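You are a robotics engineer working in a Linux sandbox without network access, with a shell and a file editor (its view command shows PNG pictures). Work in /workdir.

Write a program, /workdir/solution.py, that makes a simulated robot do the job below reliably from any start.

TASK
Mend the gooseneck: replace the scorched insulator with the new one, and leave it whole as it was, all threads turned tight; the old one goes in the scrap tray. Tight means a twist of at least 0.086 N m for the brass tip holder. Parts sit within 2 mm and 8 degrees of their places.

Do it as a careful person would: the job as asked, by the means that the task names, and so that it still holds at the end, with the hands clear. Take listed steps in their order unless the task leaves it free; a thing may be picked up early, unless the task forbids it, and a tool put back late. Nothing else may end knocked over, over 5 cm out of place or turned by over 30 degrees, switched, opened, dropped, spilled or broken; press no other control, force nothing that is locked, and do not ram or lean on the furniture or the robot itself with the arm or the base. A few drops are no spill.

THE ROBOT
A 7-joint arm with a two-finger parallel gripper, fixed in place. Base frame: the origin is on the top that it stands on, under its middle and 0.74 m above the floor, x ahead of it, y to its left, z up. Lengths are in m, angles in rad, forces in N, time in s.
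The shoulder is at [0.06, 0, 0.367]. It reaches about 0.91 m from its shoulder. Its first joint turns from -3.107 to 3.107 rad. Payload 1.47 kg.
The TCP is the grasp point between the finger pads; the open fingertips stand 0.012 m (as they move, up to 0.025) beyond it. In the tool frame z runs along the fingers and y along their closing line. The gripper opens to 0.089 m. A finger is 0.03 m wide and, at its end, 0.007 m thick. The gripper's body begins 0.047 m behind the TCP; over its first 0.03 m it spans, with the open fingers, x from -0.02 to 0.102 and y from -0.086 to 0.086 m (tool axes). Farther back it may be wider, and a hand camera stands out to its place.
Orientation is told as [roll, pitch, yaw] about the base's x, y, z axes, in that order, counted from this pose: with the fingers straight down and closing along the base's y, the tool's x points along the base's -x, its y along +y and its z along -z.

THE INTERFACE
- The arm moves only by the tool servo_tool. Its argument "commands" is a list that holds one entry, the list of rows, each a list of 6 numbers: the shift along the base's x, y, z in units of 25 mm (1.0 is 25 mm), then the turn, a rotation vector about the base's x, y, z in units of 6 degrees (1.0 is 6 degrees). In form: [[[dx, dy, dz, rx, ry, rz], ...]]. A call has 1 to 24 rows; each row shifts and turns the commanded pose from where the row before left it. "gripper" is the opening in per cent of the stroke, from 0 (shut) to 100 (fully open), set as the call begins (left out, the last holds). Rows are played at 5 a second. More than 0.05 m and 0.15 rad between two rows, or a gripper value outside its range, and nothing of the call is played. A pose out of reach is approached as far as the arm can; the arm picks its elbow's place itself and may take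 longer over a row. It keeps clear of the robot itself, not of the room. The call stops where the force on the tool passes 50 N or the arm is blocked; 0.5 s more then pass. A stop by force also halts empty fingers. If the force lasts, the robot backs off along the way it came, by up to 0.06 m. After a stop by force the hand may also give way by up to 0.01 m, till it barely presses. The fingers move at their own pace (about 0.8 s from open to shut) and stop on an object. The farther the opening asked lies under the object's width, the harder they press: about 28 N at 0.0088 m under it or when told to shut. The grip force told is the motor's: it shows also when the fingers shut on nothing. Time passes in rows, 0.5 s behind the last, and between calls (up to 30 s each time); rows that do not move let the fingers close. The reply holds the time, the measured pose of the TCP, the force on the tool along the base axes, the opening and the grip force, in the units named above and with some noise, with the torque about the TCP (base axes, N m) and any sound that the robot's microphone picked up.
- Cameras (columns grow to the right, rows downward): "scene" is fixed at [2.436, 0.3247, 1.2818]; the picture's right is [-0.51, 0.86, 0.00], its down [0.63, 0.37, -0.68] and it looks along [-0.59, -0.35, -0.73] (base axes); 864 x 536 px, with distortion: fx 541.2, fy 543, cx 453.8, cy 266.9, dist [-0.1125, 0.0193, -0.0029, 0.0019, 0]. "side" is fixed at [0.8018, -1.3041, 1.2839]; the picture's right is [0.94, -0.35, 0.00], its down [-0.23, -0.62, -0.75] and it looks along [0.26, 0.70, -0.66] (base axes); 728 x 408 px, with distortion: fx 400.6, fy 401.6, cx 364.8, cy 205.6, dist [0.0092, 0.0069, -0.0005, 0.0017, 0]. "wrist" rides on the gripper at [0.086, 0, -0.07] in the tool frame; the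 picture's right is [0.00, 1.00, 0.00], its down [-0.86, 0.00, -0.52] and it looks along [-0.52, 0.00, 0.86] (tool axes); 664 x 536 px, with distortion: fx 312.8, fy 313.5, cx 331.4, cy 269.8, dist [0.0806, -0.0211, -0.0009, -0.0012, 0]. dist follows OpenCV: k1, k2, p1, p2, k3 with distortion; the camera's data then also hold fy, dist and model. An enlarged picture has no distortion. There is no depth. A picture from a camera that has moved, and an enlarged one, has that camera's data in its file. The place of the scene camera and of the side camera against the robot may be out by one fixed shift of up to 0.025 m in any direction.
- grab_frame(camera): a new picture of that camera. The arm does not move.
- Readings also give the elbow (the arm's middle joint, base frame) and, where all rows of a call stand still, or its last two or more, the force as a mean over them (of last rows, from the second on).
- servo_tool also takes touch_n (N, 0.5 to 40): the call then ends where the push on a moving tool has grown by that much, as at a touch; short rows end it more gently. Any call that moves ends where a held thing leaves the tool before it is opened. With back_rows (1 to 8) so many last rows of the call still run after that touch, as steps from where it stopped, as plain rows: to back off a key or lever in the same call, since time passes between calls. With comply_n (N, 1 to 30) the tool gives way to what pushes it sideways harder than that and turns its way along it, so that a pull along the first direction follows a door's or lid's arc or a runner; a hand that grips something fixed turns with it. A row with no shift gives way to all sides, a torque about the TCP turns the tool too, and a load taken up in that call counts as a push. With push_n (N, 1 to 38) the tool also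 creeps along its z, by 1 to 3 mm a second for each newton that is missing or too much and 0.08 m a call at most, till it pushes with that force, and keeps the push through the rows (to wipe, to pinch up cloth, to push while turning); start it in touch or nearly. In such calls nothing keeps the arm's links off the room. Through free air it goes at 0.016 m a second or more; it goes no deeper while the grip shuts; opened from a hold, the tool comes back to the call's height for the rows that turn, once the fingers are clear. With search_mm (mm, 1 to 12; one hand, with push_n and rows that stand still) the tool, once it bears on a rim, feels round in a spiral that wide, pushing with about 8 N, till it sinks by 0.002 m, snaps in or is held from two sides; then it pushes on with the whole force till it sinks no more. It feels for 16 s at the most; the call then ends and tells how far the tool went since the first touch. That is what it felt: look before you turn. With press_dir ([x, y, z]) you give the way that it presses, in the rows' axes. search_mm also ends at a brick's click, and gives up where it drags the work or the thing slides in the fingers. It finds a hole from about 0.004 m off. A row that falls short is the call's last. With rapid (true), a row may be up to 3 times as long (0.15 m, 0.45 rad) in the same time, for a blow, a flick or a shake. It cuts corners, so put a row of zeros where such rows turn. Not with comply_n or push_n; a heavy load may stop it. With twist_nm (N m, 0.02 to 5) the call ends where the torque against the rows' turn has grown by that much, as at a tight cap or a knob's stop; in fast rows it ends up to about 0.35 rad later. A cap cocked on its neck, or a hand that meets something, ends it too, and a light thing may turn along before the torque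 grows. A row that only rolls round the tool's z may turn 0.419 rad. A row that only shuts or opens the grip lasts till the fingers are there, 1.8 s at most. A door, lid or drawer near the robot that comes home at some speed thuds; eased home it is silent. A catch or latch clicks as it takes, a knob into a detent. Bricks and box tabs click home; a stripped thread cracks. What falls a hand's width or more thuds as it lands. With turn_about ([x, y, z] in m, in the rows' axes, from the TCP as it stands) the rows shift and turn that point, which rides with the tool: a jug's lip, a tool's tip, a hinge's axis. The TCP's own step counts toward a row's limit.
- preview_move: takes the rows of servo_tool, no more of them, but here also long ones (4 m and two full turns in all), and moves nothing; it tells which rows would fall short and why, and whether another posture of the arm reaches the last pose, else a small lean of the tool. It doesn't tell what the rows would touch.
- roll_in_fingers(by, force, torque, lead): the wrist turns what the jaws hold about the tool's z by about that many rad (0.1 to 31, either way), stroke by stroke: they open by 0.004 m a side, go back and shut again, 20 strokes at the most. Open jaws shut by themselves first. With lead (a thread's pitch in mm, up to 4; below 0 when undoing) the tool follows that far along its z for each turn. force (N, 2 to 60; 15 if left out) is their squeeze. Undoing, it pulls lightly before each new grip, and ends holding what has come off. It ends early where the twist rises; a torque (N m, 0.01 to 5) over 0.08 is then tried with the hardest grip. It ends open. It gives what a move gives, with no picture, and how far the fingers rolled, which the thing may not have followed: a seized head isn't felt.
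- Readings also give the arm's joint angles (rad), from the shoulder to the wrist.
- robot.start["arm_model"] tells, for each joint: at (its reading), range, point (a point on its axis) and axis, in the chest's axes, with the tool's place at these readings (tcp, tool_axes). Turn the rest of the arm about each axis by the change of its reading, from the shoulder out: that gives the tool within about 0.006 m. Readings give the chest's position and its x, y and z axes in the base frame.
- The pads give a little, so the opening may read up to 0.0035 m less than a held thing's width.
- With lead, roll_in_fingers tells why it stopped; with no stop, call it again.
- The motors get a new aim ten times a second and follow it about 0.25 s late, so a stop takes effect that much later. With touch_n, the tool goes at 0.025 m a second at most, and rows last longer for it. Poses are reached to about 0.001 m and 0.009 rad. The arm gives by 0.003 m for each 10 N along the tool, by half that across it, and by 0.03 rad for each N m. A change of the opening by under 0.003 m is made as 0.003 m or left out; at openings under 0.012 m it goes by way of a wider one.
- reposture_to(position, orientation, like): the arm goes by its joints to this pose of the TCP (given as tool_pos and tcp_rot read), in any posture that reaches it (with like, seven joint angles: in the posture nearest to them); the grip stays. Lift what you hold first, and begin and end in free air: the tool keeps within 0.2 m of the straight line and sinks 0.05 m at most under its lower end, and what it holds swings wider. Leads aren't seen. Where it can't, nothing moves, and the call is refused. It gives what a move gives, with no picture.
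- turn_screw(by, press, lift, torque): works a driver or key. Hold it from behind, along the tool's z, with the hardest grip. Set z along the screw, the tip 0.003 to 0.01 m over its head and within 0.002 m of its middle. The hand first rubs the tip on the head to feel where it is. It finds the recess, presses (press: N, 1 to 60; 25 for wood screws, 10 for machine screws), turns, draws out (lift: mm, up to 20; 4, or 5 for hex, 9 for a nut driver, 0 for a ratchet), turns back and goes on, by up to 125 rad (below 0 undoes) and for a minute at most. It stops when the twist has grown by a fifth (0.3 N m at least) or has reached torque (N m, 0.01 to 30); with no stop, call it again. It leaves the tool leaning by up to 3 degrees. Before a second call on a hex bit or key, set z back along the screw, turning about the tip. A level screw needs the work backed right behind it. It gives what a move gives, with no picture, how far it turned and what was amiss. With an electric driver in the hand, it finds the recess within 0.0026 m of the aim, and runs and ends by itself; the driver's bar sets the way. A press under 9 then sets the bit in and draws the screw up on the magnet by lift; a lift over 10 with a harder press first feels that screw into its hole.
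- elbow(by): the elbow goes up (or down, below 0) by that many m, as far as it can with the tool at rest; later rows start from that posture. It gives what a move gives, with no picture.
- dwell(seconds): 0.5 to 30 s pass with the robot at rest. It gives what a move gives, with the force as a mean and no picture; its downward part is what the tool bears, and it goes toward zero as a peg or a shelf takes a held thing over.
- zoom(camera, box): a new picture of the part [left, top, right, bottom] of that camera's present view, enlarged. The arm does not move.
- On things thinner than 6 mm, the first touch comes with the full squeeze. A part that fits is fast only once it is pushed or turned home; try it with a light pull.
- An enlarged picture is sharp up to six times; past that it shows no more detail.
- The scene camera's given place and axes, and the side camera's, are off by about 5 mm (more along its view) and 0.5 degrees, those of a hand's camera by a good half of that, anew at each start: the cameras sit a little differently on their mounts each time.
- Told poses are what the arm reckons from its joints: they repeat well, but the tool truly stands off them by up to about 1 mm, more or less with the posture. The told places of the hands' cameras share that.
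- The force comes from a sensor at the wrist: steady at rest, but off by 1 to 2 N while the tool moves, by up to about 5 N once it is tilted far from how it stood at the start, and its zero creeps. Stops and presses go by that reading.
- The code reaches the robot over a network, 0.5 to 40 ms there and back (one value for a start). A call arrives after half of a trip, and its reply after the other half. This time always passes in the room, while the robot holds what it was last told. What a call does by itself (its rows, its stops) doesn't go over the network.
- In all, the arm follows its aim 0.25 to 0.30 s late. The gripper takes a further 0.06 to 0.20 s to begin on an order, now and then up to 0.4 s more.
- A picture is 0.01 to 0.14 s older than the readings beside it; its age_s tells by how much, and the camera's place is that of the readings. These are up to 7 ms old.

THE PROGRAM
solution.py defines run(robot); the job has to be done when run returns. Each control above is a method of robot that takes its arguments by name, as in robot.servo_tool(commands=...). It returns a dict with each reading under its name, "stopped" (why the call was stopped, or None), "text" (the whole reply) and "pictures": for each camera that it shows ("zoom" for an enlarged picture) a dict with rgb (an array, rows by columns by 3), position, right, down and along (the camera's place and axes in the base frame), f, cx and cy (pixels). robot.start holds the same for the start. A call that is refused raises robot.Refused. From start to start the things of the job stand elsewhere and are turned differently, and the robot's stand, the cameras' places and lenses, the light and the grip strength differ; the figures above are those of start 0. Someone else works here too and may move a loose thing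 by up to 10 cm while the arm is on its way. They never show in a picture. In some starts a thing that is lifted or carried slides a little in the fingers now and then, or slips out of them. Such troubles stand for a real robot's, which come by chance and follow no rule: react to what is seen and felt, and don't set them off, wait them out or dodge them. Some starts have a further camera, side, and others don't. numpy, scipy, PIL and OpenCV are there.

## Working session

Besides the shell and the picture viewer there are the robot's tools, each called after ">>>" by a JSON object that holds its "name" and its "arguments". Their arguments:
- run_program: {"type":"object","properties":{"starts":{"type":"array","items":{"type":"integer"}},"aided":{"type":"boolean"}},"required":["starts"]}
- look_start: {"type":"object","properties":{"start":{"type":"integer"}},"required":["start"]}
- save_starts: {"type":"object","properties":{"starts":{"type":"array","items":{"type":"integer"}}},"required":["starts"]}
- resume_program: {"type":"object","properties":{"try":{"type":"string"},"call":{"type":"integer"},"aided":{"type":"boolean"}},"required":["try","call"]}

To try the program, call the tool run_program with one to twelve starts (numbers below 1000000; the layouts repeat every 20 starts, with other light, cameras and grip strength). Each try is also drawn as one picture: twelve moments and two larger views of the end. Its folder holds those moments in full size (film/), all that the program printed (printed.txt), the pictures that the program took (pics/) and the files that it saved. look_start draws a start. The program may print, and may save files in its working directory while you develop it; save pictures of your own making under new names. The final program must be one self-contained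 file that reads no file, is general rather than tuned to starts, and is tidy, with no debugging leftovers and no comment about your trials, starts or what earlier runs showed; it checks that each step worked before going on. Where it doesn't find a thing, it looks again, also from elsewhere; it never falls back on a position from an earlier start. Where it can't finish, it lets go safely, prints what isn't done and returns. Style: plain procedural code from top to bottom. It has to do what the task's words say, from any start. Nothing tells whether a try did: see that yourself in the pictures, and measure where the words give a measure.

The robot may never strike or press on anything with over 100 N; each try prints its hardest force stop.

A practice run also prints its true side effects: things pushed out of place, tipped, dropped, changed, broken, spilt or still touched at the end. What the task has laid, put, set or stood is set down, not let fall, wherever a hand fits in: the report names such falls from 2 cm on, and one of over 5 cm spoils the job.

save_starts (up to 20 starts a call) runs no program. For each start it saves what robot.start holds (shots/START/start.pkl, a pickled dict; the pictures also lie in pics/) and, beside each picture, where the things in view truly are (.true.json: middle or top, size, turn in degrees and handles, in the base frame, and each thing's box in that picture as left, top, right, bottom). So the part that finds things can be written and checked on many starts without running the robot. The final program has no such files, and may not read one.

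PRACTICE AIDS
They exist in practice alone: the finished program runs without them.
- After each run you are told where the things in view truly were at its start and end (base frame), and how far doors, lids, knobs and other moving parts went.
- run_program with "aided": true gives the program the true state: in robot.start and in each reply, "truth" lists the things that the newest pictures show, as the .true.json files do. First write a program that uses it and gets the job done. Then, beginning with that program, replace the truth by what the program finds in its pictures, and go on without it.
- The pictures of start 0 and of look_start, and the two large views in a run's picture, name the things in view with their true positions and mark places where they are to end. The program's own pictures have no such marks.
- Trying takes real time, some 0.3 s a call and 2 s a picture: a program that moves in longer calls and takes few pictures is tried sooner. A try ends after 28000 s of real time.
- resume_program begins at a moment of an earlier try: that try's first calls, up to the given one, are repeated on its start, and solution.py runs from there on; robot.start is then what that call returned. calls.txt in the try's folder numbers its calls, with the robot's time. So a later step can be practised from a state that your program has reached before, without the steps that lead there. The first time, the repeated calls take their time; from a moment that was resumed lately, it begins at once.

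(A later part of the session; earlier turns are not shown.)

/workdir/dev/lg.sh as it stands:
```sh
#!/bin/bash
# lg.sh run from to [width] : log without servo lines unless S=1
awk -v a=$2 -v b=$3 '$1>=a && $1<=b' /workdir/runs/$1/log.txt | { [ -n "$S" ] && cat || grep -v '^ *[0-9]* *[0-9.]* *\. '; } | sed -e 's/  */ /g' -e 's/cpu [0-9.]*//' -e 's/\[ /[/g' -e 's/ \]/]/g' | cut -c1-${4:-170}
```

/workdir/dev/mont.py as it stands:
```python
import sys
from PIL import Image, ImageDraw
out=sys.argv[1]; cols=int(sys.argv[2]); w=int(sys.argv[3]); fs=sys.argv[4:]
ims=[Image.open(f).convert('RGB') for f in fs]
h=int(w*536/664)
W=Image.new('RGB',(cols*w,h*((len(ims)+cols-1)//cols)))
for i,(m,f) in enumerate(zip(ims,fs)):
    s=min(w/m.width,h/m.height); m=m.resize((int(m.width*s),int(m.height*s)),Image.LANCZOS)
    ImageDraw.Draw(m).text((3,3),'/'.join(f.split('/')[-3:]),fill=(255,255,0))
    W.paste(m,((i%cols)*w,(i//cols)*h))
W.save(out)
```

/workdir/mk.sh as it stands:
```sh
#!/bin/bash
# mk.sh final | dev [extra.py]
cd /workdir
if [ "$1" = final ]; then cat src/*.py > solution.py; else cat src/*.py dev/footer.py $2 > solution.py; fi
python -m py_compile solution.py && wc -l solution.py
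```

```bash
cd /workdir; S=1 dev/lg.sh 030_start29 170 222 190
```

```text
 170 290.8 . 1 p [0.1127, 0.4722, 0.2149] r [0.0, 0.002, -1.66] F [-0.1, -0.2, -0.1] Tz -0.01 g 0.038 j7 0.059 
 171 292.1 . 1 {'gripper': 39.4} p [0.113, 0.4719, 0.2146] r [-0.002, 0.002, -1.66] F [0.1, 0.0, -0.3] Tz 0.0 g 0.0348 j7 0.056 
 172 297.4 . 6 {'touch_n': 5} p [0.1124, 0.4713, 0.0954] r [-0.002, 0.002, -1.658] F [0.2, 0.1, -0.2] Tz 0.0 g 0.0348 j7 0.202 
 172 297.4 see_resting tip holder
 173 297.4 match tip holder 0.73 <[0.1137 0.4714 0.] z[0. 0. 1.] x85>
 173 297.4 = see_resting True at <[0.1137 0.4714 0.] z[0. 0. 1.] x85> ERR [-0.3 0.4 0.] tilt 0 yaw -6.0 
 174 301.1 . 4 {'touch_n': 5} p [0.1125, 0.471, 0.0283] r [-0.002, 0.002, -1.66] F [0.3, -0.1, 0.0] Tz 0.0 g 0.0348 j7 0.25 
 174 301.1 see_resting tip holder
 175 301.1 match tip holder 0.65 <[0.1137 0.4714 0.] z[0. 0. 1.] x85>
 175 301.1 = see_resting True at <[0.1137 0.4714 0.] z[0. 0. 1.] x85> ERR [-0.3 0.4 0.] tilt 0 yaw -6.0 
 175 301.1 = close_in True 
 176 302.7 . 1 {'gripper': 0.0} p [0.1125, 0.4708, 0.0282] r [-0.002, 0.002, -1.669] F [0.3, 0.1, -0.1] Tz 0.0 g 0.0169 j7 0.257 
 176 302.7 lift tip holder
 177 304.4 . 6 {'touch_n': 20} p [0.1123, 0.4711, 0.0396] r [-0.002, 0.002, -1.669] F [0.0, 0.2, -0.7] Tz -0.01 g 0.0169 j7 0.248 
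 178 305.9 . 11 p [0.1123, 0.4711, 0.0813] r [-0.002, 0.002, -1.669] F [0.2, 0.3, -0.8] Tz -0.01 g 0.0088 j7 0.208 ST row 4: the held thing left th 
 178 305.9 PRINT Trying again: the tip holder slipped out of the fingers.
 178 305.9 free_hand
 179 307.1 MOVED brass tip holder [0.112, 0.469, 0.045] -> [0.123, 0.425, 0.007] tilt 96
 179 307.1 . 1 {'gripper': 33.8} p [0.1123, 0.471, 0.0813] r [-0.002, 0.002, -1.669] F [0.2, 0.2, -0.4] Tz -0.01 g 0.0299 j7 0.208 
 180 310.1 . 12 p [0.1119, 0.4709, 0.2148] r [-0.002, 0.002, -1.667] F [0.1, -0.1, -0.3] Tz 0.0 g 0.0299 j7 0.063 
 181 312.1 . 0 {'seconds': 1.5} p [0.1122, 0.4709, 0.2147] r [-0.002, 0.002, -1.669] F [0.2, 0.0, -0.4] Tz -0.01 g 0.0299 j7 0.061 
 181 312.1 put_on tip holder
 181 312.1 find tip holder
 182 313.9 . 6 p [0.2795, 0.4692, 0.2142] r [-0.005, 0.002, -2.005] F [0.2, 0.1, -0.2] Tz 0.0 g 0.0299 j7 0.07 
 182 313.9 see_on_neck tip holder
 183 313.9 match tip holder 0.17 <[0.2802 0.4717 0.1138] z[-0.01 0.01 1.] x-66>
 183 313.9 match tip holder 0.17 <[0.2815 0.473 0.1176] z[-0.02 0.02 1.] x-63>
 183 313.9 = see_on_neck False 
 183 313.9 see_neck
 184 313.9 match new insulator 0.85 <[0.28 0.4703 0.1] z[0. 0. 1.] x-115>
 184 313.9 = see_neck 0.846 neck [0.2801 0.4698] yaw -129.0 TRUE -130.0 [0.28, 0.47, 0.107] 
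 184 313.9 search tip holder
 185 316.3 . 4 p [0.2796, 0.4688, 0.3195] r [-0.004, 0.002, -2.005] F [0.1, 0.1, -0.5] Tz -0.01 g 0.0299 j7 0.033 
 186 317.4 . 2 p [0.242, 0.4226, 0.3197] r [-0.003, 0.002, -1.981] F [0.2, 0.3, -0.3] Tz 0.0 g 0.0299 j7 -0.005 
 187 317.4 identify tip holder [0.1204 0.4309 0.01]
 188 317.4 match tip holder 0.15 <[0.1245 0.4499 0.] z[0. 0. 1.] x-28>
 188 317.4 match tip holder 0.64 <[0.1146 0.4523 0.0097] z[0.25 -0.96 -0.09] x23>
 188 317.4 match tip holder 0.67 <[0.1149 0.4526 0.0107] z[0.23 -0.97 -0.12] x25>
 188 317.4 = identify (0.674, <[0.1149 0.4526 0.0107] z[0.23 -0.97 -0.12] x25>) 
 189 324.4 . 6 p [0.1208, 0.4258, 0.2147] r [-0.002, 0.0, -1.71] F [0.2, 0.1, 0.0] Tz 0.0 g 0.0299 j7 0.014 
 189 324.4 identify tip holder [0.1215 0.4256 0.0074]
 190 324.4 match tip holder 0.24 <[0.1193 0.446 0.] z[0. 0. 1.] x-29>
 190 324.4 match tip holder 0.67 <[0.1152 0.4528 0.0097] z[0.23 -0.97 -0.09] x22>
 190 324.4 match tip holder 0.69 <[0.1152 0.4529 0.0103] z[0.23 -0.97 -0.12] x25>
 190 324.4 = identify (0.693, <[0.1152 0.4529 0.0103] z[0.23 -0.97 -0.12] x25>) 
 190 324.4 = search None at <[0.1152 0.4529 0.0103] z[0.23 -0.97 -0.12] x25> ERR [-1.2 0.8 0.] tilt 96 yaw 17.0 
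 190 324.4 take tip holder
 190 324.4 close_in tip holder
 190 324.4 grip_for tip holder
 190 324.4 = grip_for (<[0.1194 0.4355 0.0267] z[0. 0. -1.] x104>, 0.035) 
 191 330.9 . 3 p [0.1199, 0.4356, 0.2145] r [-0.003, 0.0, -1.335] F [0.3, 0.1, -0.4] Tz -0.01 g 0.0299 j7 -0.339 
 192 331.9 . 1 {'gripper': 39.4} p [0.12, 0.4356, 0.2144] r [-0.003, 0.0, -1.337] F [0.4, 0.2, -0.3] Tz 0.0 g 0.0348 j7 -0.339 
 193 338.7 . 8 {'touch_n': 5} p [0.1184, 0.4351, 0.0576] r [0.003, 0.006, -1.328] F [0.1, 0.1, -0.3] Tz 0.0 g 0.0348 j7 -0.105 
 193 338.7 see_resting tip holder
 194 338.7 match tip holder 0.71 <[0.1156 0.4526 0.0103] z[0.23 -0.97 -0.12] x25>
 194 338.7 match tip holder 0.72 <[0.1157 0.4523 0.0099] z[0.23 -0.97 -0.11] x25>
 194 338.7 = see_resting True at <[0.1157 0.4523 0.0099] z[0.23 -0.97 -0.11] x25> ERR [-0.8 0.3 -0.2] tilt 96 yaw 17.0 
 195 341.1 . 2 {'touch_n': 5} p [0.1194, 0.4358, 0.0266] r [0.003, 0.006, -1.328] F [0.2, 0.2, -0.1] Tz 0.0 g 0.0348 j7 -0.068 
 195 341.1 see_resting tip holder
 196 341.1 match tip holder 0.73 <[0.1159 0.4525 0.0099] z[0.23 -0.97 -0.11] x25>
 196 341.1 match tip holder 0.73 <[0.1159 0.4526 0.0099] z[0.23 -0.97 -0.11] x25>
 196 341.1 = see_resting True at <[0.1159 0.4526 0.0099] z[0.23 -0.97 -0.11] x25> ERR [-0.5 0.5 -0.2] tilt 96 yaw 17.0 
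 196 341.1 = close_in True 
 197 342.9 . 1 {'gripper': 0.0} p [0.1192, 0.4355, 0.0268] r [0.003, 0.006, -1.328] F [0.0, 0.0, 0.0] Tz 0.0 g 0.0195 j7 -0.068 
 197 342.9 lift tip holder
 198 344.6 . 6 {'touch_n': 20} p [0.118, 0.4354, 0.039] r [0.003, 0.006, -1.328] F [0.4, 0.1, -0.9] Tz 0.0 g 0.0195 j7 -0.079 
 199 347.4 . 11 p [0.1181, 0.435, 0.1648] r [0.003, 0.006, -1.328] F [0.3, 0.1, -0.7] Tz 0.0 g 0.0195 j7 -0.271 
 199 347.4 see_held
 200 347.4 match tip holder 0.68 <[0.1147 0.452 0.1481] z[0.24 -0.96 -0.13] x27>
 200 347.4 = see_held True hold <[0.0169 0.0002 0.0166] z[-0.99 0. 0.13] x77> at <[0.1143 0.4516 0.1483] z[0.24 -0.96 -0.13] x27> ERR [-0. -0.3 -0.4] tilt 96 yaw 18.0 
 200 347.4 PRINT Trying again: the tip holder has to be stood up and taken afresh.
 200 347.4 free_hand
 200 347.4 see_held
 201 347.4 match tip holder 0.68 <[0.1147 0.4521 0.1482] z[0.24 -0.96 -0.13] x27>
 201 347.4 = see_held True hold <[0.017 0.0003 0.0165] z[-0.99 0. 0.13] x77> at <[0.1143 0.4517 0.1484] z[0.24 -0.96 -0.13] x27> ERR [-0. -0.3 -0.3] tilt 96 yaw 18.0 
 201 347.4 place_on_bench
 201 347.4 = place_on_bench <[0.3221 0.2942 0.0272] z[0.01 -0.13 -0.99] x93> 
 201 347.4 set_down <[0.3221 0.2942 0.0272] z[0.01 -0.13 -0.99] x93>
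 202 359.1 . 13 {'touch_n': 5} p [0.3214, 0.2936, 0.164] r [0.0, -0.127, -1.526] F [-0.2, 0.2, -0.6] Tz 0.0 g 0.0195 j7 -0.609 
 202 359.1 see_held
 203 359.1 match tip holder 0.71 <[0.3214 0.3083 0.1452] z[0.05 -1. 0.02] x1>
 203 359.1 = see_held True hold <[0.0168 0.0002 0.0169] z[-0.99 0. 0.11] x79> at <[0.321 0.3081 0.1451] z[0.05 -1. 0.02] x1> ERR [-0.8 0.2 -0.4] tilt 89 yaw 2.0 
 204 364.7 . 7 {'touch_n': 5} p [0.3214, 0.2941, 0.0394] r [0.002, -0.127, -1.526] F [0.0, 0.2, -0.6] Tz 0.0 g 0.0195 j7 -0.429 
 205 367.4 . 12 {'touch_n': 3} p [0.3215, 0.2941, 0.0274] r [0.0, -0.127, -1.526] F [0.0, -0.3, 0.1] Tz 0.0 g 0.0195 j7 -0.415 ST row 11: the force on the tool 
 206 368.6 MOVED brass tip holder [0.323, 0.281, 0.009] -> [0.323, 0.28, 0.007] tilt 96
 206 368.6 . 1 {'gripper': 42.2} p [0.3215, 0.2942, 0.0273] r [0.0, -0.127, -1.526] F [0.1, 0.0, -0.1] Tz 0.0 g 0.0372 j7 -0.414 
 207 372.3 . 16 p [0.3211, 0.2939, 0.2145] r [-0.002, -0.131, -1.524] F [0.0, 0.3, -0.2] Tz -0.01 g 0.0372 j7 -0.658 
 208 374.4 . 0 {'seconds': 1.5} p [0.3211, 0.2937, 0.2141] r [-0.003, -0.132, -1.524] F [-0.1, 0.1, 0.0] Tz -0.01 g 0.0372 j7 -0.658 
 208 374.4 put_on tip holder
 208 374.4 find tip holder
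 209 376.3 . 7 p [0.3223, 0.2802, 0.2146] r [0.0, -0.005, -2.325] F [0.2, 0.1, -0.1] Tz 0.0 g 0.0372 j7 -0.024 
 209 376.3 see_resting tip holder
 210 376.3 match tip holder 0.44 <[0.3203 0.3066 0.0085] z[0.08 -1. 0.02] x3>
 210 376.3 match tip holder 0.65 <[0.3206 0.308 0.0103] z[0.06 -0.99 -0.12] x15>
 210 376.3 = see_resting True at <[0.3206 0.308 0.0103] z[0.06 -0.99 -0.12] x15> ERR [-0.8 0.2 -0.] tilt 96 yaw 7.0 
 210 376.3 take tip holder
 210 376.3 close_in tip holder
 210 376.3 grip_for tip holder
 210 376.3 = grip_for (<[0.3219 0.2856 0.03] z[-0.02 0.29 -0.96] x-87>, 0.035) 
 211 381.3 . 19 p [0.3216, 0.2863, 0.2145] r [0.003, -0.304, 1.628] F [0.3, 0.0, 0.0] Tz 0.02 g 0.0372 j7 1.806 
 212 382.6 . 1 {'gripper': 39.4} p [0.3223, 0.2856, 0.2146] r [0.004, -0.303, 1.63] F [0.3, 0.1, 0.1] Tz 0.01 g 0.0343 j7 1.803 
 213 389.3 . 8 {'touch_n': 5} p [0.3217, 0.2863, 0.0607] r [-0.002, -0.299, 1.632] F [0.4, -0.1, 0.1] Tz 0.02 g 0.0343 j7 1.147 
 213 389.3 see_resting tip holder
 214 389.3 match tip holder 0.57 <[0.3203 0.3071 0.0103] z[0.06 -0.99 -0.12] x15>
 214 389.3 match tip holder 0.59 <[0.3204 0.3074 0.01] z[0.06 -0.99 -0.11] x14>
 214 389.3 = see_resting True at <[0.3204 0.3074 0.01] z[0.06 -0.99 -0.11] x14> ERR [-1.1 -0.4 -0.] tilt 96 yaw 7.0 
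 215 392.0 . 2 {'touch_n': 5} p [0.3218, 0.2864, 0.0302] r [-0.002, -0.299, 1.63] F [0.2, -0.2, 0.0] Tz 0.01 g 0.0343 j7 0.878 
 215 392.0 see_resting tip holder
 216 392.0 match tip holder 0.59 <[0.3204 0.3072 0.01] z[0.06 -0.99 -0.11] x14>
 216 392.0 match tip holder 0.60 <[0.3204 0.3075 0.0097] z[0.06 -0.99 -0.11] x14>
 216 392.0 = see_resting True at <[0.3204 0.3075 0.0097] z[0.06 -0.99 -0.11] x14> ERR [-1. -0.3 -0.3] tilt 96 yaw 7.0 
 216 392.0 = close_in True 
 217 393.9 . 1 {'gripper': 0.0} p [0.3221, 0.2863, 0.032] r [-0.004, -0.3, 1.632] F [0.2, -0.6, 3.5] Tz 0.01 g 0.0185 j7 0.88 
 217 393.9 lift tip holder
 218 395.6 . 6 {'touch_n': 20} p [0.3223, 0.286, 0.042] r [-0.002, -0.299, 1.632] F [0.3, 0.1, -0.1] Tz 0.01 g 0.0 j7 0.997 ST row 6: the held thing left th 
 218 395.6 PRINT Trying again: the tip holder slipped out of the fingers.
 218 395.6 free_hand
 219 396.8 . 1 {'gripper': 33.8} p [0.3223, 0.286, 0.0419] r [-0.002, -0.299, 1.632] F [0.3, 0.1, -0.1] Tz 0.02 g 0.0299 j7 0.997 
 220 400.4 . 15 p [0.322, 0.2856, 0.2148] r [-0.004, -0.299, 1.632] F [0.4, 0.1, 0.1] Tz 0.02 g 0.0299 j7 1.834 
 221 402.4 . 0 {'seconds': 1.5} p [0.3219, 0.2858, 0.2146] r [-0.002, -0.299, 1.632] F [0.5, 0.1, 0.1] Tz 0.02 g 0.0299 j7 1.833 
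 221 402.4 put_on tip holder
 221 402.4 find tip holder
 222 407.4 . 22 p [0.2808, 0.4705, 0.2138] r [-0.002, -0.004, -2.011] F [0.0, 0.1, -0.2] Tz -0.01 g 0.0299 j7 0.136 
 222 407.4 see_on_neck tip holder
```

```bash
cd /workdir; cp -r src dev/src_v3; ./mk.sh dev dev/drop2.py
```

```text
1602 solution.py
```

>>> {"name": "run_program", "arguments": {"starts": [120,121,122,125], "aided": true}}

```text
start 120: the program ran to its end; ended at 1858 s after 1000 calls; force stops 0; side effects: ts shroud on the floor; picture: runs/031_start120/film.png
truly, at the start (base frame, m): new insulator middle [0.406, 0.118, 0.007], turned -152.0 degrees; brass tip holder middle [0.53, 0.205, 0.142], turned -175.0 degrees; copper gas shroud middle [0.53, 0.205, 0.138], turned -175.0 degrees; scorched insulator middle [0.53, 0.205, 0.107], turned -175.0 degrees; scrap tray top [0.672, 0.29, 0.004], turned 45.0 degrees; torch gooseneck middle [0.431, 0.196, 0.061], turned -175.0 degrees
truly, at the end (base frame, m): new insulator middle [0.537, 0.207, 0.107], turned 154.0 degrees; gas diffuser middle [0.533, 0.324, 0.008], turned 102.0 degrees; brass tip holder middle [0.449, 0.302, 0.028], turned -6.0 degrees; copper gas shroud middle [0.643, 0.324, -0.726], turned 165.0 degrees; scorched insulator middle [0.676, 0.288, 0.015], turned -138.0 degrees; scrap tray top [0.672, 0.29, 0.004], turned 45.0 degrees; torch gooseneck middle [0.437, 0.198, 0.061], turned -175.0 degrees; scrap tray middle [0.672, 0.29, 0.015], turned 45.0 degrees; leaflet middle [0.195, 0.43, 0.133], turned 44.0 degrees
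truly, parts that move: brown mailer right inner wall turns from 90 (shut) to 0 (open) degrees: 0 at the start, 0 to 0 on the way, 0 at the end; brown mailer right wall top turns from 90 (shut) to 0 (open) degrees: 0 at the start, 0 to 0 on the way, 0 at the end; brown mailer right back ear turns from 90 (shut) to 0 (open) degrees: 0 at the start, 0 to 0 on the way, 0 at the end
gas shrou 45 ok 0 retries 20 s 
gas shrou 75 FAIL the gas shroud is nowhere to be seen 3 retries 504 s ([0.643, 0.324, -0.726], 90)
gas diffu 303 ok 1 retries 104 s 
gas diffu 381 ok 1 retries 90 s 
tip holde 511 ok 0 retries 132 s 
tip holde 638 ok 0 retries 126 s 
scorched  773 ok 1 retries 93 s 
new insul 848 ok 2 retries 152 s 
new insul 947 ok 1 retries 87 s

start 121: the program ran to its end; ended at 1418 s after 825 calls; force stops 0; side effects: ts shroud on the floor; picture: runs/031_start121/film.png
truly, at the start (base frame, m): new insulator middle [0.273, 0.331, 0.007], turned -73.0 degrees; brass tip holder middle [0.23, 0.47, 0.142], turned -130.0 degrees; copper gas shroud middle [0.23, 0.47, 0.138], turned -130.0 degrees; scorched insulator middle [0.23, 0.47, 0.107], turned -130.0 degrees; scrap tray top [0.27, 0.63, 0.004], turned 90.0 degrees; torch gooseneck middle [0.166, 0.393, 0.061], turned -130.0 degrees; leaflet middle [-0.126, 0.442, 0.133], turned 89.0 degrees; scrap tray middle [0.27, 0.63, 0.015], turned 90.0 degrees
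truly, at the end (base frame, m): new insulator middle [0.227, 0.47, 0.023], turned -65.0 degrees; gas diffuser middle [0.155, 0.534, 0.008], turned -52.0 degrees; brass tip holder middle [0.093, 0.472, 0.028], turned -78.0 degrees; copper gas shroud middle [0.212, 0.981, -0.726], turned -11.0 degrees; scorched insulator middle [0.272, 0.634, 0.015], turned -122.0 degrees; scrap tray top [0.27, 0.63, 0.004], turned 90.0 degrees; torch gooseneck middle [0.166, 0.393, 0.061], turned -130.0 degrees; scrap tray middle [0.27, 0.63, 0.015], turned 90.0 degrees; leaflet middle [-0.126, 0.442, 0.133], turned 89.0 degrees
truly, parts that move: brown mailer right inner wall turns from 90 (shut) to 0 (open) degrees: 0 at the start, 0 to 0 on the way, 0 at the end; brown mailer right wall top turns from 90 (shut) to 0 (open) degrees: 0 at the start, 0 to 0 on the way, 0 at the end; brown mailer right front ear turns from 90 (shut) to 0 (open) degrees: -0 at the start, -0 to -0 on the way, -0 at the end; brown mailer right outer wall turns from 90 (shut) to 0 (open) degrees: 0 at the start, 0 to 0 on the way, 0 at the end; brown mailer right back ear turns from 90 (shut) to 0 (open) degrees: 0 at the start, 0 to 0 on the way, 0 at the end; brown mailer front wall turns from 90 (shut) to 0 (open) degrees: 0 at the start, 0 to 0 on the way, 0 at the end; brown mailer right lid wing turns from 90 (shut) to 0 (open) degrees: 0 at the start, 0 to 0 on the way, 0 at the end; brown mailer back wall turns from 90 (shut) to 0 (open) degrees: -0 at the start, -0 to -0 on the way, -0 at the end
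gas shrou 42 FAIL the gas shroud is nowhere to be seen 0 retries 129 s ([0.212, 0.981, -0.726], 90)
gas diffu 119 ok 1 retries 83 s 
gas diffu 182 ok 1 retries 82 s 
tip holde 303 ok 1 retries 184 s 
tip holde 451 ok 1 retries 202 s 
scorched  623 ok 0 retries 75 s 
new insul 675 ok 0 retries 40 s 
new insul 718 FAIL the new insulator is nowhere to be seen 1 retries 140 s ([0.227, 0.47, 0.023], 108)

start 122: the program ran to its end; ended at 1832 s after 948 calls; force stops 0; side effects: ts shroud on the floor; picture: runs/031_start122/film.png
truly, at the start (base frame, m): new insulator middle [0.447, 0.18, 0.007], turned -167.0 degrees; brass tip holder middle [0.53, 0.276, 0.142], turned -175.0 degrees; copper gas shroud middle [0.53, 0.276, 0.138], turned -175.0 degrees; scorched insulator middle [0.53, 0.276, 0.107], turned -175.0 degrees; scrap tray top [0.672, 0.361, 0.004], turned 45.0 degrees
truly, at the end (base frame, m): 
truly, parts that move: brown mailer right front ear turns from 90 (shut) to 0 (open) degrees: -0 at the start, -0 to -0 on the way, -0 at the end; brown mailer right outer wall turns from 90 (shut) to 0 (open) degrees: 0 at the start, 0 to 0 on the way, 0 at the end; brown mailer right wall top turns from 90 (shut) to 0 (open) degrees: 0 at the start, 0 to 0 on the way, 0 at the end; brown mailer right inner wall turns from 90 (shut) to 0 (open) degrees: 0 at the start, 0 to 0 on the way, 0 at the end; brown mailer front wall turns from 90 (shut) to 0 (open) degrees: 0 at the start, 0 to 0 on the way, 0 at the end; brown mailer right back ear turns from 90 (shut) to 0 (open) degrees: 0 at the start, 0 to 0 on the way, 0 at the end; brown mailer back wall turns from 90 (shut) to 0 (open) degrees: -0 at the start, -0 to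 -0 on the way, -0 at the end; brown mailer left front ear turns from 90 (shut) to 0 (open) degrees: -0 at the start, -0 to -0 on the way, -0 at the end
gas shrou 43 ok 2 retries 179 s 
gas shrou 151 FAIL the gas shroud is nowhere to be seen 1 retries 209 s ([0.551, -0.016, -0.726], 90)
gas diffu 261 ok 0 retries 61 s 
gas diffu 312 ok 0 retries 42 s 
tip holde 413 FAIL the same step has failed too often 16 retries 512 s ([0.529, 0.275, 0.142], 0)
scorched  612 ok 0 retries 64 s 
new insul 663 ok 3 retries 181 s 
new insul 781 FAIL the same step has failed too often 16 retries 277 s ([0.54, 0.344, 0.011], 108)

start 125: the program ran to its end; ended at 1881 s after 1048 calls; force stops 0; side effects: ts old was dropped, not set down; picture: runs/031_start125/film.png
truly, at the start (base frame, m): new insulator middle [0.287, 0.509, 0.007], turned -73.0 degrees; brass tip holder middle [0.18, 0.52, 0.142], turned -130.0 degrees; copper gas shroud middle [0.18, 0.52, 0.138], turned -130.0 degrees; scorched insulator middle [0.18, 0.52, 0.107], turned -130.0 degrees; scrap tray top [0.22, 0.68, 0.004], turned 90.0 degrees; torch gooseneck middle [0.116, 0.443, 0.061], turned -130.0 degrees; leaflet middle [-0.191, 0.522, 0.133], turned 90.0 degrees
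truly, at the end (base frame, m): 
truly, parts that move: brown mailer right inner wall turns from 90 (shut) to 0 (open) degrees: 0 at the start, 0 to 0 on the way, 0 at the end; brown mailer right back ear turns from 90 (shut) to 0 (open) degrees: 0 at the start, 0 to 0 on the way, 0 at the end; brown mailer right outer wall turns from 90 (shut) to 0 (open) degrees: 0 at the start, 0 to 0 on the way, 0 at the end; brown mailer right front ear turns from 90 (shut) to 0 (open) degrees: -0 at the start, -0 to -0 on the way, -0 at the end
gas shrou 49 FAIL the same step has failed too often 16 retries 271 s ([0.079, 0.228, 0.014], 90)
gas diffu 198 ok 0 retries 58 s 
gas diffu 249 ok 5 retries 141 s 
tip holde 398 ok 6 retries 323 s 
tip holde 604 FAIL the same step has failed too often 16 retries 486 s ([0.18, 0.52, 0.142], 0)
scorched  855 FAIL the same step has failed too often 16 retries 113 s ([0.18, 0.52, 0.107], 0)
new insul 974 FAIL the same step has failed too often 16 retries 100 s ([0.185, 0.516, 0.019], 180)
```

```bash
cd /workdir; for s in 122 125; do echo == $s; grep -n "PRINT\|INJECT\|RESULT" runs/031_start$s/log.txt | sed 's/  */ /g' | cut -c1-130 | awk '{k=$0; sub(/^[0-9]*: *[0-9]* *[0-9.]* /,"",k); if (k!=p) print; else printf "."; p=k}'; done
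```

```text
== 122
61: 39 49.1 INJECT DROP gas shroud 0.01879652015583419
110: 60 81.1 PRINT Trying again: the gas shroud has to be stood up and taken afresh.
.265: 138 234.1 RESULT gas shroud ok
287: 147 245.6 INJECT DROP gas shroud 0.025905287188858643
356: 167 278.8 PRINT Trying again: the hand cannot get at the gas shroud.
639: 245 460.3 RESULT gas shroud FAIL the gas shroud is nowhere to be seen
661: 256 476.4 INJECT DROP gas diffuser 0.05160036341176853
759: 299 544.3 RESULT gas diffuser ok
777: 307 553.2 INJECT DROP gas diffuser 0.027187339377299245
845: 341 601.6 RESULT gas diffuser ok
957: 408 715.5 INJECT DROP tip holder 0.013827658463346836
1064: 443 820.7 PRINT Trying again: the fingers missed the tip holder.
1200: 484 955.3 PRINT Trying again: the hand cannot get at the tip holder.
.1242: 498 988.3 PRINT Trying again: the fingers missed the tip holder.
1371: 537 1113.5 PRINT Trying again: the hand cannot get at the tip holder.
1393: 545 1137.0 PRINT Trying again: the tip holder is no longer where it was.
1424: 558 1164.1 PRINT Trying again: the fingers missed the tip holder.
1488: 578 1207.5 PRINT Trying again: the hand cannot get at the tip holder.
........1587: 596 1235.0 RESULT tip holder FAIL the same step has failed too often
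1609: 607 1249.6 INJECT DROP scorched insulator 0.018217367888937384
1693: 646 1321.0 RESULT scorched insulator ok
1722: 659 1343.4 INJECT DROP new insulator 0.06419884056938611
1919: 701 1400.3 PRINT Trying again: the hand cannot get at the new insulator.
1953: 714 1424.1 PRINT Trying again: the new insulator has to be stood up and taken afresh.
.2070: 768 1530.9 RESULT new insulator ok
2088: 776 1541.3 INJECT DROP new insulator 0.09274370048976331
2135: 796 1566.7 PRINT Trying again: the new insulator is no longer where it was.
...............2496: 946 1825.8 RESULT new insulator FAIL the same step has failed too often
== 125
52: 33 38.9 PRINT Trying again: the gas shroud slipped out of the fingers.
75: 45 54.4 INJECT DROP gas shroud 0.01902291196910473
115: 60 80.3 PRINT Trying again: a pose was out of reach.
...............401: 176 331.3 RESULT gas shroud FAIL the same step has failed too often
431: 193 358.3 INJECT DROP gas diffuser 0.08931739394836904
531: 236 423.4 RESULT gas diffuser ok
549: 244 432.8 INJECT DROP gas diffuser 0.022987328455920497
580: 259 452.7 PRINT Trying again: the hand touched something on its way.
...666: 295 522.7 PRINT Trying again: the gas diffuser has to be stood up and taken afresh.
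732: 326 581.2 RESULT gas diffuser ok
844: 393 696.3 INJECT DROP tip holder 0.06393127381334385
888: 412 732.5 PRINT Trying again: the hand touched something on its way.
923: 426 759.4 PRINT Trying again: the tip holder has to be stood up and taken afresh.
958: 440 797.1 PRINT Trying again: the tip holder is no longer where it was.
..1037: 470 856.1 PRINT Trying again: the tip holder has to be stood up and taken afresh.
1158: 549 1027.8 RESULT tip holder ok
1235: 599 1110.9 INJECT DROP tip holder 0.02389979411163761
1311: 626 1181.9 PRINT Trying again: the fingers missed the tip holder.
...............1792: 836 1605.1 RESULT tip holder FAIL the same step has failed too often
1817: 850 1627.2 INJECT DROP scorched insulator 0.01245947305228909
1869: 867 1641.5 PRINT Trying again: the hand cannot get at the scorched insulator.
...............2139: 956 1748.1 RESULT scorched insulator FAIL the same step has failed too often
2170: 970 1772.2 INJECT DROP new insulator 0.026243369077169076
2393:1015 1829.7 PRINT Trying again: the hand cannot get at the new insulator.
...............2561:1047 1878.1 RESULT new insulator FAIL the same step has failed too often
```

```bash
cd /workdir; S=1 dev/lg.sh 031_start122 408 445 175
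```

```text
 408 715.5 . 2 p [0.5314, 0.2908, 0.1643] r [0.0, -0.244, -1.471] F [0.0, 0.4, -0.6] Tz -0.04 g 0.0168 j7 -0.759 
 408 715.5 INJECT DROP tip holder 0.013827658463346836
 409 716.6 . 1 {'gripper': 45} p [0.5315, 0.2908, 0.1643] r [0.0, -0.244, -1.471] F [-0.1, 0.4, -0.1] Tz -0.04 g 0.0403 j7 -0.759 
 410 717.9 . 1 {'gripper': 0.0} p [0.5315, 0.2908, 0.1642] r [0.0, -0.243, -1.471] F [0.1, 0.2, -0.1] Tz -0.04 g 0.0 j7 -0.759 
 410 717.9 free_hand
 411 719.1 . 1 {'gripper': 33.8} p [0.5314, 0.2908, 0.1642] r [0.0, -0.243, -1.471] F [0.1, 0.2, 0.0] Tz -0.05 g 0.0301 j7 -0.759 
 412 720.6 . 5 p [0.5312, 0.2903, 0.2157] r [0.002, -0.243, -1.471] F [0.2, 0.4, -0.2] Tz -0.05 g 0.0301 j7 -0.801 
 413 722.6 . 0 {'seconds': 1.5} p [0.5311, 0.2904, 0.2154] r [0.0, -0.244, -1.471] F [0.3, 0.3, -0.4] Tz -0.05 g 0.0301 j7 -0.801 
 413 722.6 put_on tip holder
 413 722.6 find tip holder
 414 725.1 . 10 p [0.5309, 0.2763, 0.2157] r [0.002, -0.005, -2.609] F [0.3, 0.2, 0.0] Tz -0.05 g 0.0301 j7 0.073 
 414 725.1 see_on_neck tip holder
 415 725.1 match tip holder 0.19 <[0.5351 0.2796 0.1136] z[-0.01 0.01 1.] x-148>
 415 725.1 match tip holder 0.18 <[0.5322 0.2822 0.1176] z[0.01 0. 1.] x-96>
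 415 725.1 = see_on_neck False 
 415 725.1 see_neck
 416 725.1 match scorched insulator 0.80 <[0.5286 0.2763 0.1] z[0. 0. 1.] x-148>
 416 725.1 = see_neck 0.797 neck [0.5286 0.2766] yaw -175.5 TRUE -175.0 [0.529, 0.275, 0.107] 
 416 725.1 search tip holder
 417 727.7 . 4 p [0.5308, 0.2762, 0.321] r [0.002, -0.005, -2.609] F [0.4, 0.2, -0.2] Tz -0.03 g 0.0301 j7 0.047 
 418 728.8 . 3 p [0.4686, 0.271, 0.3199] r [0.002, -0.006, -2.557] F [0.4, 0.5, -0.1] Tz -0.03 g 0.0301 j7 0.021 
 419 728.8 identify tip holder [0.5735 0.353 0.01]
 420 728.8 match tip holder 0.21 <[0.5719 0.3527 0.] z[0. 0. 1.] x-112>
 420 728.8 match tip holder 0.16 <[0.5606 0.334 0.021] z[-0.1 0.99 -0.09] x-166>
 420 728.8 match tip holder 0.18 <[0.562 0.3348 0.0076] z[-0.1 0.99 0.03] x-177>
 420 728.8 = identify (0.207, <[0.5719 0.3527 0.] z[0. 0. 1.] x-112>) 
 420 728.8 identify tip holder [0.5674 0.0634 0.01]
 421 728.8 match tip holder 0.03 <[0.5711 0.0639 0.] z[0. 0. 1.] x-134>
 421 728.8 match tip holder 0.12 <[0.533 0.0478 0.0097] z[0.8 0.59 -0.09] x135>
 421 728.8 match tip holder 0.10 <[0.5453 0.0601 0.0096] z[0.8 0.59 -0.08] x134>
 421 728.8 = identify (0.105, <[0.5453 0.0601 0.0096] z[0.8 0.59 -0.08] x134>) 
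 421 728.8 identify tip holder [0.4021 -0.1049 0.01]
 422 728.8 match tip holder 0.03 <[0.3989 -0.0866 0.] z[0. 0. 1.] x-135>
 422 728.8 match tip holder 0.14 <[0.4304 -0.0836 0.0097] z[-0.75 -0.65 -0.09] x-41>
 422 728.8 match tip holder 0.14 <[0.4284 -0.0844 0.0121] z[-0.73 -0.67 -0.15] x-33>
 422 728.8 = identify (0.143, <[0.4284 -0.0844 0.0121] z[-0.73 -0.67 -0.15] x-33>) 
 422 728.8 identify tip holder [0.097 -0.0495 0.01]
 423 728.8 match tip holder 0.11 <[0.1219 -0.0486 -0.] z[0. 0. 1.] x-153>
 423 728.8 match tip holder 0.20 <[0.1004 -0.0377 0.0097] z[-0.44 -0.89 -0.09] x-18>
 423 728.8 match tip holder 0.20 <[0.1005 -0.0377 0.0094] z[-0.45 -0.89 -0.04] x-22>
 423 728.8 = identify (0.200, <[0.1005 -0.0377 0.0094] z[-0.45 -0.89 -0.04] x-22>) 
 423 728.8 identify tip holder [0.4911 0.366 0.01]
 424 728.8 match tip holder 0.37 <[0.4921 0.3646 -0.] z[0. 0. 1.] x-58>
 424 728.8 match tip holder 0.24 <[0.4948 0.3283 0.0097] z[-0.07 0.99 -0.09] x-167>
 424 728.8 match tip holder 0.24 <[0.4943 0.3282 0.0082] z[-0.05 1. -0.04] x-173>
 424 728.8 = identify (0.374, <[0.4921 0.3646 -0.] z[0. 0. 1.] x-58>) 
 424 728.8 identify tip holder [0.449 0.1845 0.01]
 425 728.8 match tip holder 0.30 <[0.4507 0.1867 0.] z[0. 0. 1.] x-88>
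 425 728.8 match tip holder 0.19 <[0.453 0.1981 0.0097] z[-0.34 -0.94 -0.09] x-11>
 425 728.8 match tip holder 0.23 <[0.4485 0.1934 0.0122] z[-0.33 -0.93 -0.15] x-16>
 425 728.8 = identify (0.301, <[0.4507 0.1867 0.] z[0. 0. 1.] x-88>) 
 426 764.0 . 15 p [0.4685, 0.2717, 0.3202] r [-0.002, -0.005, 1.632] F [0.2, 0.3, -0.2] Tz -0.03 g 0.0301 j7 2.105 
 427 764.0 identify tip holder [0.5893 0.3705 0.01]
 428 764.0 match tip holder 0.20 <[0.5843 0.3701 0.004] z[0. 0. 1.] x-73>
 428 764.0 match tip holder 0.57 <[0.6023 0.3898 0.0097] z[-0.58 -0.81 -0.09] x-27>
 428 764.0 match tip holder 0.59 <[0.6022 0.3896 0.0105] z[-0.58 -0.81 -0.11] x-25>
 428 764.0 = identify (0.592, <[0.6022 0.3896 0.0105] z[-0.58 -0.81 -0.11] x-25>) 
 428 764.0 identify tip holder [0.356 0.452 0.01]
 429 764.0 match tip holder 0.06 <[0.3473 0.4301 -0.] z[0. 0. 1.] x-72>
 429 764.0 match tip holder 0.32 <[0.3295 0.4517 0.0097] z[0.8 0.59 -0.09] x135>
 429 764.0 match tip holder 0.31 <[0.3291 0.4526 0.0086] z[0.82 0.56 -0.05] x129>
 429 764.0 = identify (0.315, <[0.3291 0.4526 0.0086] z[0.82 0.56 -0.05] x129>) 
 429 764.0 identify tip holder [0.7269 0.4271 0.01]
 430 764.0 match tip holder 0.04 <[0.7179 0.3979 0.004] z[0. 0. 1.] x-77>
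 430 764.0 match tip holder 0.23 <[0.6868 0.4401 0.0097] z[0.89 -0.45 -0.09] x72>
 430 764.0 match tip holder 0.31 <[0.6832 0.4404 0.014] z[0.89 -0.42 -0.16] x73>
 430 764.0 = identify (0.312, <[0.6832 0.4404 0.014] z[0.89 -0.42 -0.16] x73>) 
 430 764.0 identify tip holder [0.3129 0.4157 0.01]
 431 764.0 match tip holder 0.02 <[0.3178 0.4051 0.] z[0. 0. 1.] x-89>
 431 764.0 match tip holder 0.18 <[0.3353 0.4412 0.0097] z[-0.77 -0.63 -0.09] x-42>
 431 764.0 match tip holder 0.24 <[0.3307 0.4486 0.0119] z[-0.77 -0.62 -0.14] x-40>
 431 764.0 = identify (0.236, <[0.3307 0.4486 0.0119] z[-0.77 -0.62 -0.14] x-40>) 
 431 764.0 identify tip holder [0.4273 0.5129 0.01]
 432 764.0 match tip holder 0.04 <[0.4309 0.5005 0.] z[0. 0. 1.] x-45>
 432 764.0 match tip holder 0.22 <[0.3893 0.4919 0.0097] z[0.83 0.55 -0.09] x132>
 432 764.0 match tip holder 0.25 <[0.3864 0.4904 0.0082] z[0.84 0.54 0.01] x122>
 432 764.0 = identify (0.249, <[0.3864 0.4904 0.0082] z[0.84 0.54 0.01] x122>) 
 432 764.0 identify tip holder [0.2915 0.3965 0.01]
 433 764.0 match tip holder 0.03 <[0.3059 0.3951 0.] z[0. 0. 1.] x-42>
 433 764.0 match tip holder 0.15 <[0.2663 0.3884 0.0097] z[0.83 0.56 -0.09] x132>
 433 764.0 match tip holder 0.16 <[0.2701 0.3921 0.0082] z[0.83 0.55 0.] x123>
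 433 764.0 = identify (0.157, <[0.2701 0.3921 0.0082] z[0.83 0.55 0.] x123>) 
 434 797.9 . 7 p [0.5859, 0.3666, 0.2165] r [0.0, -0.009, 1.651] F [0.2, 0.5, -0.3] Tz -0.02 g 0.0301 j7 2.164 
 434 797.9 identify tip holder [0.5859 0.3671 0.0073]
 435 797.9 match tip holder 0.15 <[0.6012 0.3597 0.004] z[0. 0. 1.] x-102>
 435 797.9 match tip holder 0.56 <[0.6025 0.3899 0.0097] z[-0.57 -0.81 -0.09] x-27>
 435 797.9 match tip holder 0.56 <[0.6025 0.3899 0.0098] z[-0.58 -0.81 -0.11] x-25>
 435 797.9 = identify (0.561, <[0.6025 0.3899 0.0098] z[-0.58 -0.81 -0.11] x-25>) 
 435 797.9 = search None at <[0.6025 0.3899 0.0098] z[-0.58 -0.81 -0.11] x-25> ERR [57.3 92.2 -135.3] tilt 0 yaw -175.0 
 435 797.9 take tip holder
 435 797.9 close_in tip holder
 435 797.9 grip_for tip holder
 435 797.9 = grip_for (<[0.5665 0.3813 0.031] z[0.53 -0.37 -0.76] x-35>, 0.076) 
 436 806.7 . 11 p [0.5658, 0.3811, 0.2148] r [0.002, 0.548, 2.524] F [0.1, 0.5, 0.1] Tz -0.06 g 0.0301 j7 1.847 
 437 807.8 . 2 p [0.5656, 0.3807, 0.2149] r [-0.002, 0.698, 2.522] F [0.2, 0.7, 0.1] Tz -0.1 g 0.0301 j7 1.974 
 438 809.1 . 1 {'gripper': 85.4} p [0.5655, 0.3809, 0.2148] r [-0.002, 0.698, 2.522] F [0.2, 0.7, 0.1] Tz -0.1 g 0.0765 j7 1.974 
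 439 815.8 . 8 {'touch_n': 5} p [0.5668, 0.3815, 0.0621] r [0.0, 0.698, 2.522] F [0.1, 0.7, 0.2] Tz -0.08 g 0.0765 j7 2.173 
 439 815.8 see_resting tip holder
 440 815.8 match tip holder 0.67 <[0.6022 0.3904 0.0098] z[-0.58 -0.81 -0.11] x-25>
 440 815.8 match tip holder 0.66 <[0.6022 0.3904 0.0098] z[-0.58 -0.81 -0.11] x-25>
 440 815.8 = see_resting True at <[0.6022 0.3904 0.0098] z[-0.58 -0.81 -0.11] x-25> ERR [56.9 92.8 -135.4] tilt 0 yaw -175.0 
 441 818.4 . 2 {'touch_n': 5} p [0.5665, 0.3817, 0.0311] r [0.0, 0.698, 2.522] F [0.4, 0.8, 0.1] Tz -0.11 g 0.0765 j7 2.203 
 441 818.4 see_resting tip holder
 442 818.4 match tip holder 0.66 <[0.6019 0.3902 0.0098] z[-0.58 -0.81 -0.11] x-25>
 442 818.4 match tip holder 0.66 <[0.6019 0.3903 0.0096] z[-0.58 -0.81 -0.12] x-24>
 442 818.4 = see_resting True at <[0.6019 0.3903 0.0096] z[-0.58 -0.81 -0.12] x-24> ERR [56.7 92.7 -135.6] tilt 0 yaw -175.0 
 442 818.4 = close_in True 
 443 820.7 . 1 {'gripper': 0.0} p [0.5663, 0.3817, 0.031] r [-0.002, 0.698, 2.522] F [0.3, 0.6, -0.1] Tz -0.09 g 0.0 j7 2.204 
 443 820.7 PRINT Trying again: the fingers missed the tip holder.
 443 820.7 free_hand
 444 821.9 . 1 {'gripper': 33.8} p [0.5662, 0.3816, 0.0308] r [0.0, 0.698, 2.522] F [0.3, 0.6, 0.0] Tz -0.09 g 0.0301 j7 2.204 
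 445 825.6 . 16 p [0.5663, 0.3815, 0.2148] r [-0.002, 0.698, 2.522] F [0.4, 0.4, 0.1] Tz -0.08 g 0.0301 j7 1.97 
```

```bash
cd /workdir; S=1 dev/lg.sh 031_start125 599 632 175 | grep -v "match"
```

```text
 599 1110.9 . 2 p [0.177, 0.5415, 0.1636] r [0.004, 0.158, -0.082] F [-0.1, -0.3, -0.8] Tz -0.02 g 0.0167 j7 -1.457 
 599 1110.9 INJECT DROP tip holder 0.02389979411163761
 600 1112.1 . 1 {'gripper': 45} p [0.177, 0.5415, 0.1636] r [0.004, 0.158, -0.082] F [-0.2, -0.4, -0.4] Tz -0.02 g 0.0405 j7 -1.457 thud
 601 1113.5 . 1 {'gripper': 0.0} p [0.177, 0.5415, 0.1636] r [0.004, 0.158, -0.082] F [-0.2, -0.4, -0.1] Tz -0.02 g 0.0 j7 -1.457 
 601 1113.5 free_hand
 602 1114.8 . 1 {'gripper': 33.8} p [0.177, 0.5415, 0.1635] r [0.004, 0.158, -0.082] F [0.0, -0.3, -0.2] Tz -0.01 g 0.03 j7 -1.457 
 603 1116.4 . 5 p [0.1765, 0.5416, 0.2147] r [0.004, 0.158, -0.082] F [-0.4, -0.2, -0.5] Tz -0.02 g 0.03 j7 -1.485 
 604 1118.4 . 0 {'seconds': 1.5} p [0.1765, 0.5416, 0.2149] r [0.004, 0.158, -0.082] F [-0.1, -0.4, -0.5] Tz -0.03 g 0.03 j7 -1.485 
 604 1118.4 put_on tip holder
 604 1118.4 find tip holder
 605 1121.9 . 14 p [0.1796, 0.5187, 0.2149] r [-0.004, 0.003, -1.8] F [-0.1, -0.1, -0.4] Tz -0.01 g 0.03 j7 0.183 
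 605 1121.9 see_on_neck tip holder
 606 1121.9 = see_on_neck False 
 606 1121.9 see_neck
 607 1121.9 = see_neck 0.797 neck [0.1797 0.5177] yaw -130.5 TRUE -130.0 [0.18, 0.52, 0.107] 
 607 1121.9 search tip holder
 608 1124.4 . 4 p [0.1802, 0.5175, 0.3193] r [-0.004, 0.003, -1.8] F [0.1, -0.4, -0.2] Tz 0.0 g 0.03 j7 0.108 
 609 1125.6 . 3 p [0.1408, 0.4714, 0.3188] r [0.0, 0.005, -1.744] F [-0.3, -0.1, -0.3] Tz 0.0 g 0.03 j7 0.024 
 610 1125.6 identify tip holder [0.1111 0.5662 0.01]
 611 1125.6 = identify (0.646, <[0.1319 0.5771 0.0108] z[-0.88 -0.47 -0.11] x-51>) 
 611 1125.6 identify tip holder [-0.094 0.4025 0.01]
 612 1125.6 = identify (0.249, <[-0.1098 0.4159 0.0122] z[0.04 -0.99 -0.16] x18>) 
 612 1125.6 identify tip holder [-0.1537 0.2888 0.01]
 613 1125.6 = identify (0.271, <[-0.185 0.2755 0.0082] z[0.92 0.39 0.] x112>) 
 613 1125.6 identify tip holder [0.2833 0.5092 0.01]
 614 1125.6 = identify (0.365, <[0.2808 0.5096 -0.] z[0. 0. 1.] x-64>) 
 614 1125.6 identify tip holder [0.0907 0.5962 0.01]
 615 1125.6 = identify (0.356, <[0.0916 0.5958 0.] z[0. 0. 1.] x-62>) 
 615 1125.6 identify tip holder [0.0762 0.2244 0.01]
 616 1125.6 = identify (0.363, <[0.0487 0.2434 0.0087] z[0.73 -0.68 -0.06] x48>) 
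 617 1159.8 . 5 p [0.1076, 0.5635, 0.2143] r [-0.001, 0.002, -1.655] F [0.0, -0.3, -0.8] Tz 0.0 g 0.03 j7 0.227 
 617 1159.8 identify tip holder [0.1074 0.564 0.0075]
 618 1159.8 = identify (0.674, <[0.1318 0.5774 0.0108] z[-0.88 -0.47 -0.12] x-50>) 
 618 1159.8 = search None at <[0.1318 0.5774 0.0108] z[-0.88 -0.47 -0.12] x-50> ERR [-72.7 44.3 -134.5] tilt 0 yaw -130.0 
 618 1159.8 take tip holder
 618 1159.8 close_in tip holder
 618 1159.8 grip_for tip holder
 618 1159.8 = grip_for (<[0.0753 0.5471 0.0317] z[0.57 0.3 -0.76] x28>, 0.035) 
 619 1168.5 . 12 p [0.0754, 0.5467, 0.2147] r [-0.002, 0.553, -2.649] F [0.0, 0.0, -0.8] Tz 0.0 g 0.03 j7 1.878 
 620 1169.6 . 2 p [0.0748, 0.547, 0.2154] r [-0.007, 0.698, -2.655] F [-0.2, -0.3, -0.8] Tz 0.01 g 0.03 j7 2.068 
 621 1170.5 . 1 {'gripper': 39.4} p [0.0749, 0.5471, 0.2154] r [-0.005, 0.702, -2.653] F [-0.5, -0.2, -0.4] Tz -0.02 g 0.0348 j7 2.07 
 622 1177.2 . 8 {'touch_n': 5} p [0.0754, 0.547, 0.0618] r [-0.005, 0.702, -2.653] F [-0.5, -0.4, -0.5] Tz 0.02 g 0.0348 j7 2.423 
 622 1177.2 see_resting tip holder
 623 1177.2 = see_resting True at <[0.1325 0.5765 0.0096] z[-0.88 -0.47 -0.11] x-51> ERR [-72. 43.4 -135.5] tilt 0 yaw -130.0 
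 624 1179.9 . 2 {'touch_n': 5} p [0.076, 0.5468, 0.031] r [-0.005, 0.702, -2.653] F [-0.5, 0.0, -0.1] Tz -0.02 g 0.0348 j7 2.484 
 624 1179.9 see_resting tip holder
 625 1179.9 = see_resting True at <[0.1323 0.5763 0.0095] z[-0.88 -0.47 -0.12] x-50> ERR [-72.2 43.2 -135.8] tilt 0 yaw -130.0 
 625 1179.9 = close_in True 
 626 1181.9 . 1 {'gripper': 0.0} p [0.0758, 0.5464, 0.0311] r [0.0, 0.698, -2.65] F [-0.3, -0.6, -0.4] Tz 0.04 g 0.0 j7 2.475 
 626 1181.9 PRINT Trying again: the fingers missed the tip holder.
 626 1181.9 free_hand
 627 1183.1 . 1 {'gripper': 33.8} p [0.0758, 0.5464, 0.031] r [0.0, 0.698, -2.65] F [-0.3, -0.3, -0.3] Tz 0.02 g 0.03 j7 2.475 
 628 1186.8 . 16 p [0.0754, 0.5463, 0.2148] r [0.0, 0.698, -2.65] F [-0.2, -0.1, -0.5] Tz -0.02 g 0.03 j7 2.066 
 629 1188.9 . 0 {'seconds': 1.5} p [0.0756, 0.5468, 0.215] r [0.0, 0.698, -2.65] F [-0.5, -0.4, -0.4] Tz 0.01 g 0.03 j7 2.066 
 629 1188.9 put_on tip holder
 629 1188.9 find tip holder
 630 1189.8 . 2 p [0.075, 0.5473, 0.2161] r [0.002, 0.553, -2.648] F [-0.3, -0.3, -0.3] Tz 0.0 g 0.03 j7 1.878 
 631 1192.8 . 12 p [0.1078, 0.5639, 0.2156] r [0.004, 0.002, -1.655] F [-0.2, -0.2, -0.6] Tz 0.0 g 0.03 j7 0.225 
 631 1192.8 see_resting tip holder
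 632 1192.8 = see_resting True at <[0.1321 0.577 0.0101] z[-0.88 -0.47 -0.11] x-51> ERR [-72.4 43.9 -135.1] tilt 0 yaw -130.0 
 632 1192.8 take tip holder
 632 1192.8 close_in tip holder
 632 1192.8 grip_for tip holder
 632 1192.8 = grip_for (<[0.0756 0.5468 0.0311] z[0.57 0.3 -0.76] x28>, 0.035) 
```

```bash
cd /workdir; ls runs/031_start125/dbg | grep "^06[12]" | tr '\n' ' '; ls runs/031_start122/dbg | grep "^04[34]" | tr '\n' ' '; python dev/mont.py /tmp/m.png 2 520 $(ls runs/031_start125/dbg/0618* | tail -1) $(ls runs/031_start125/dbg/0625* | tail -1) $(ls runs/031_start122/dbg/0435* | tail -1) $(ls runs/031_start122/dbg/0442* | tail -1)
```

```text
0611_166.jpg 0611_167.jpg 0611_168.jpg 0612_169.jpg 0612_170.jpg 0612_171.jpg 0613_172.jpg 0613_173.jpg 0613_174.jpg 0614_175.jpg 0614_176.jpg 0614_177.jpg 0615_178.jpg 0615_179.jpg 0615_180.jpg 0616_181.jpg 0616_182.jpg 0616_183.jpg 0618_184.jpg 0618_185.jpg 0618_186.jpg 0623_187.jpg 0623_188.jpg 0625_189.jpg 0625_190.jpg 0430_313.jpg 0430_314.jpg 0430_315.jpg 0431_316.jpg 0431_317.jpg 0431_318.jpg 0432_319.jpg 0432_320.jpg 0432_321.jpg 0433_322.jpg 0433_323.jpg 0433_324.jpg 0435_325.jpg 0435_326.jpg 0435_327.jpg 0440_328.jpg 0440_329.jpg 0442_330.jpg 0442_331.jpg 0449_332.jpg 0449_333.jpg 
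```

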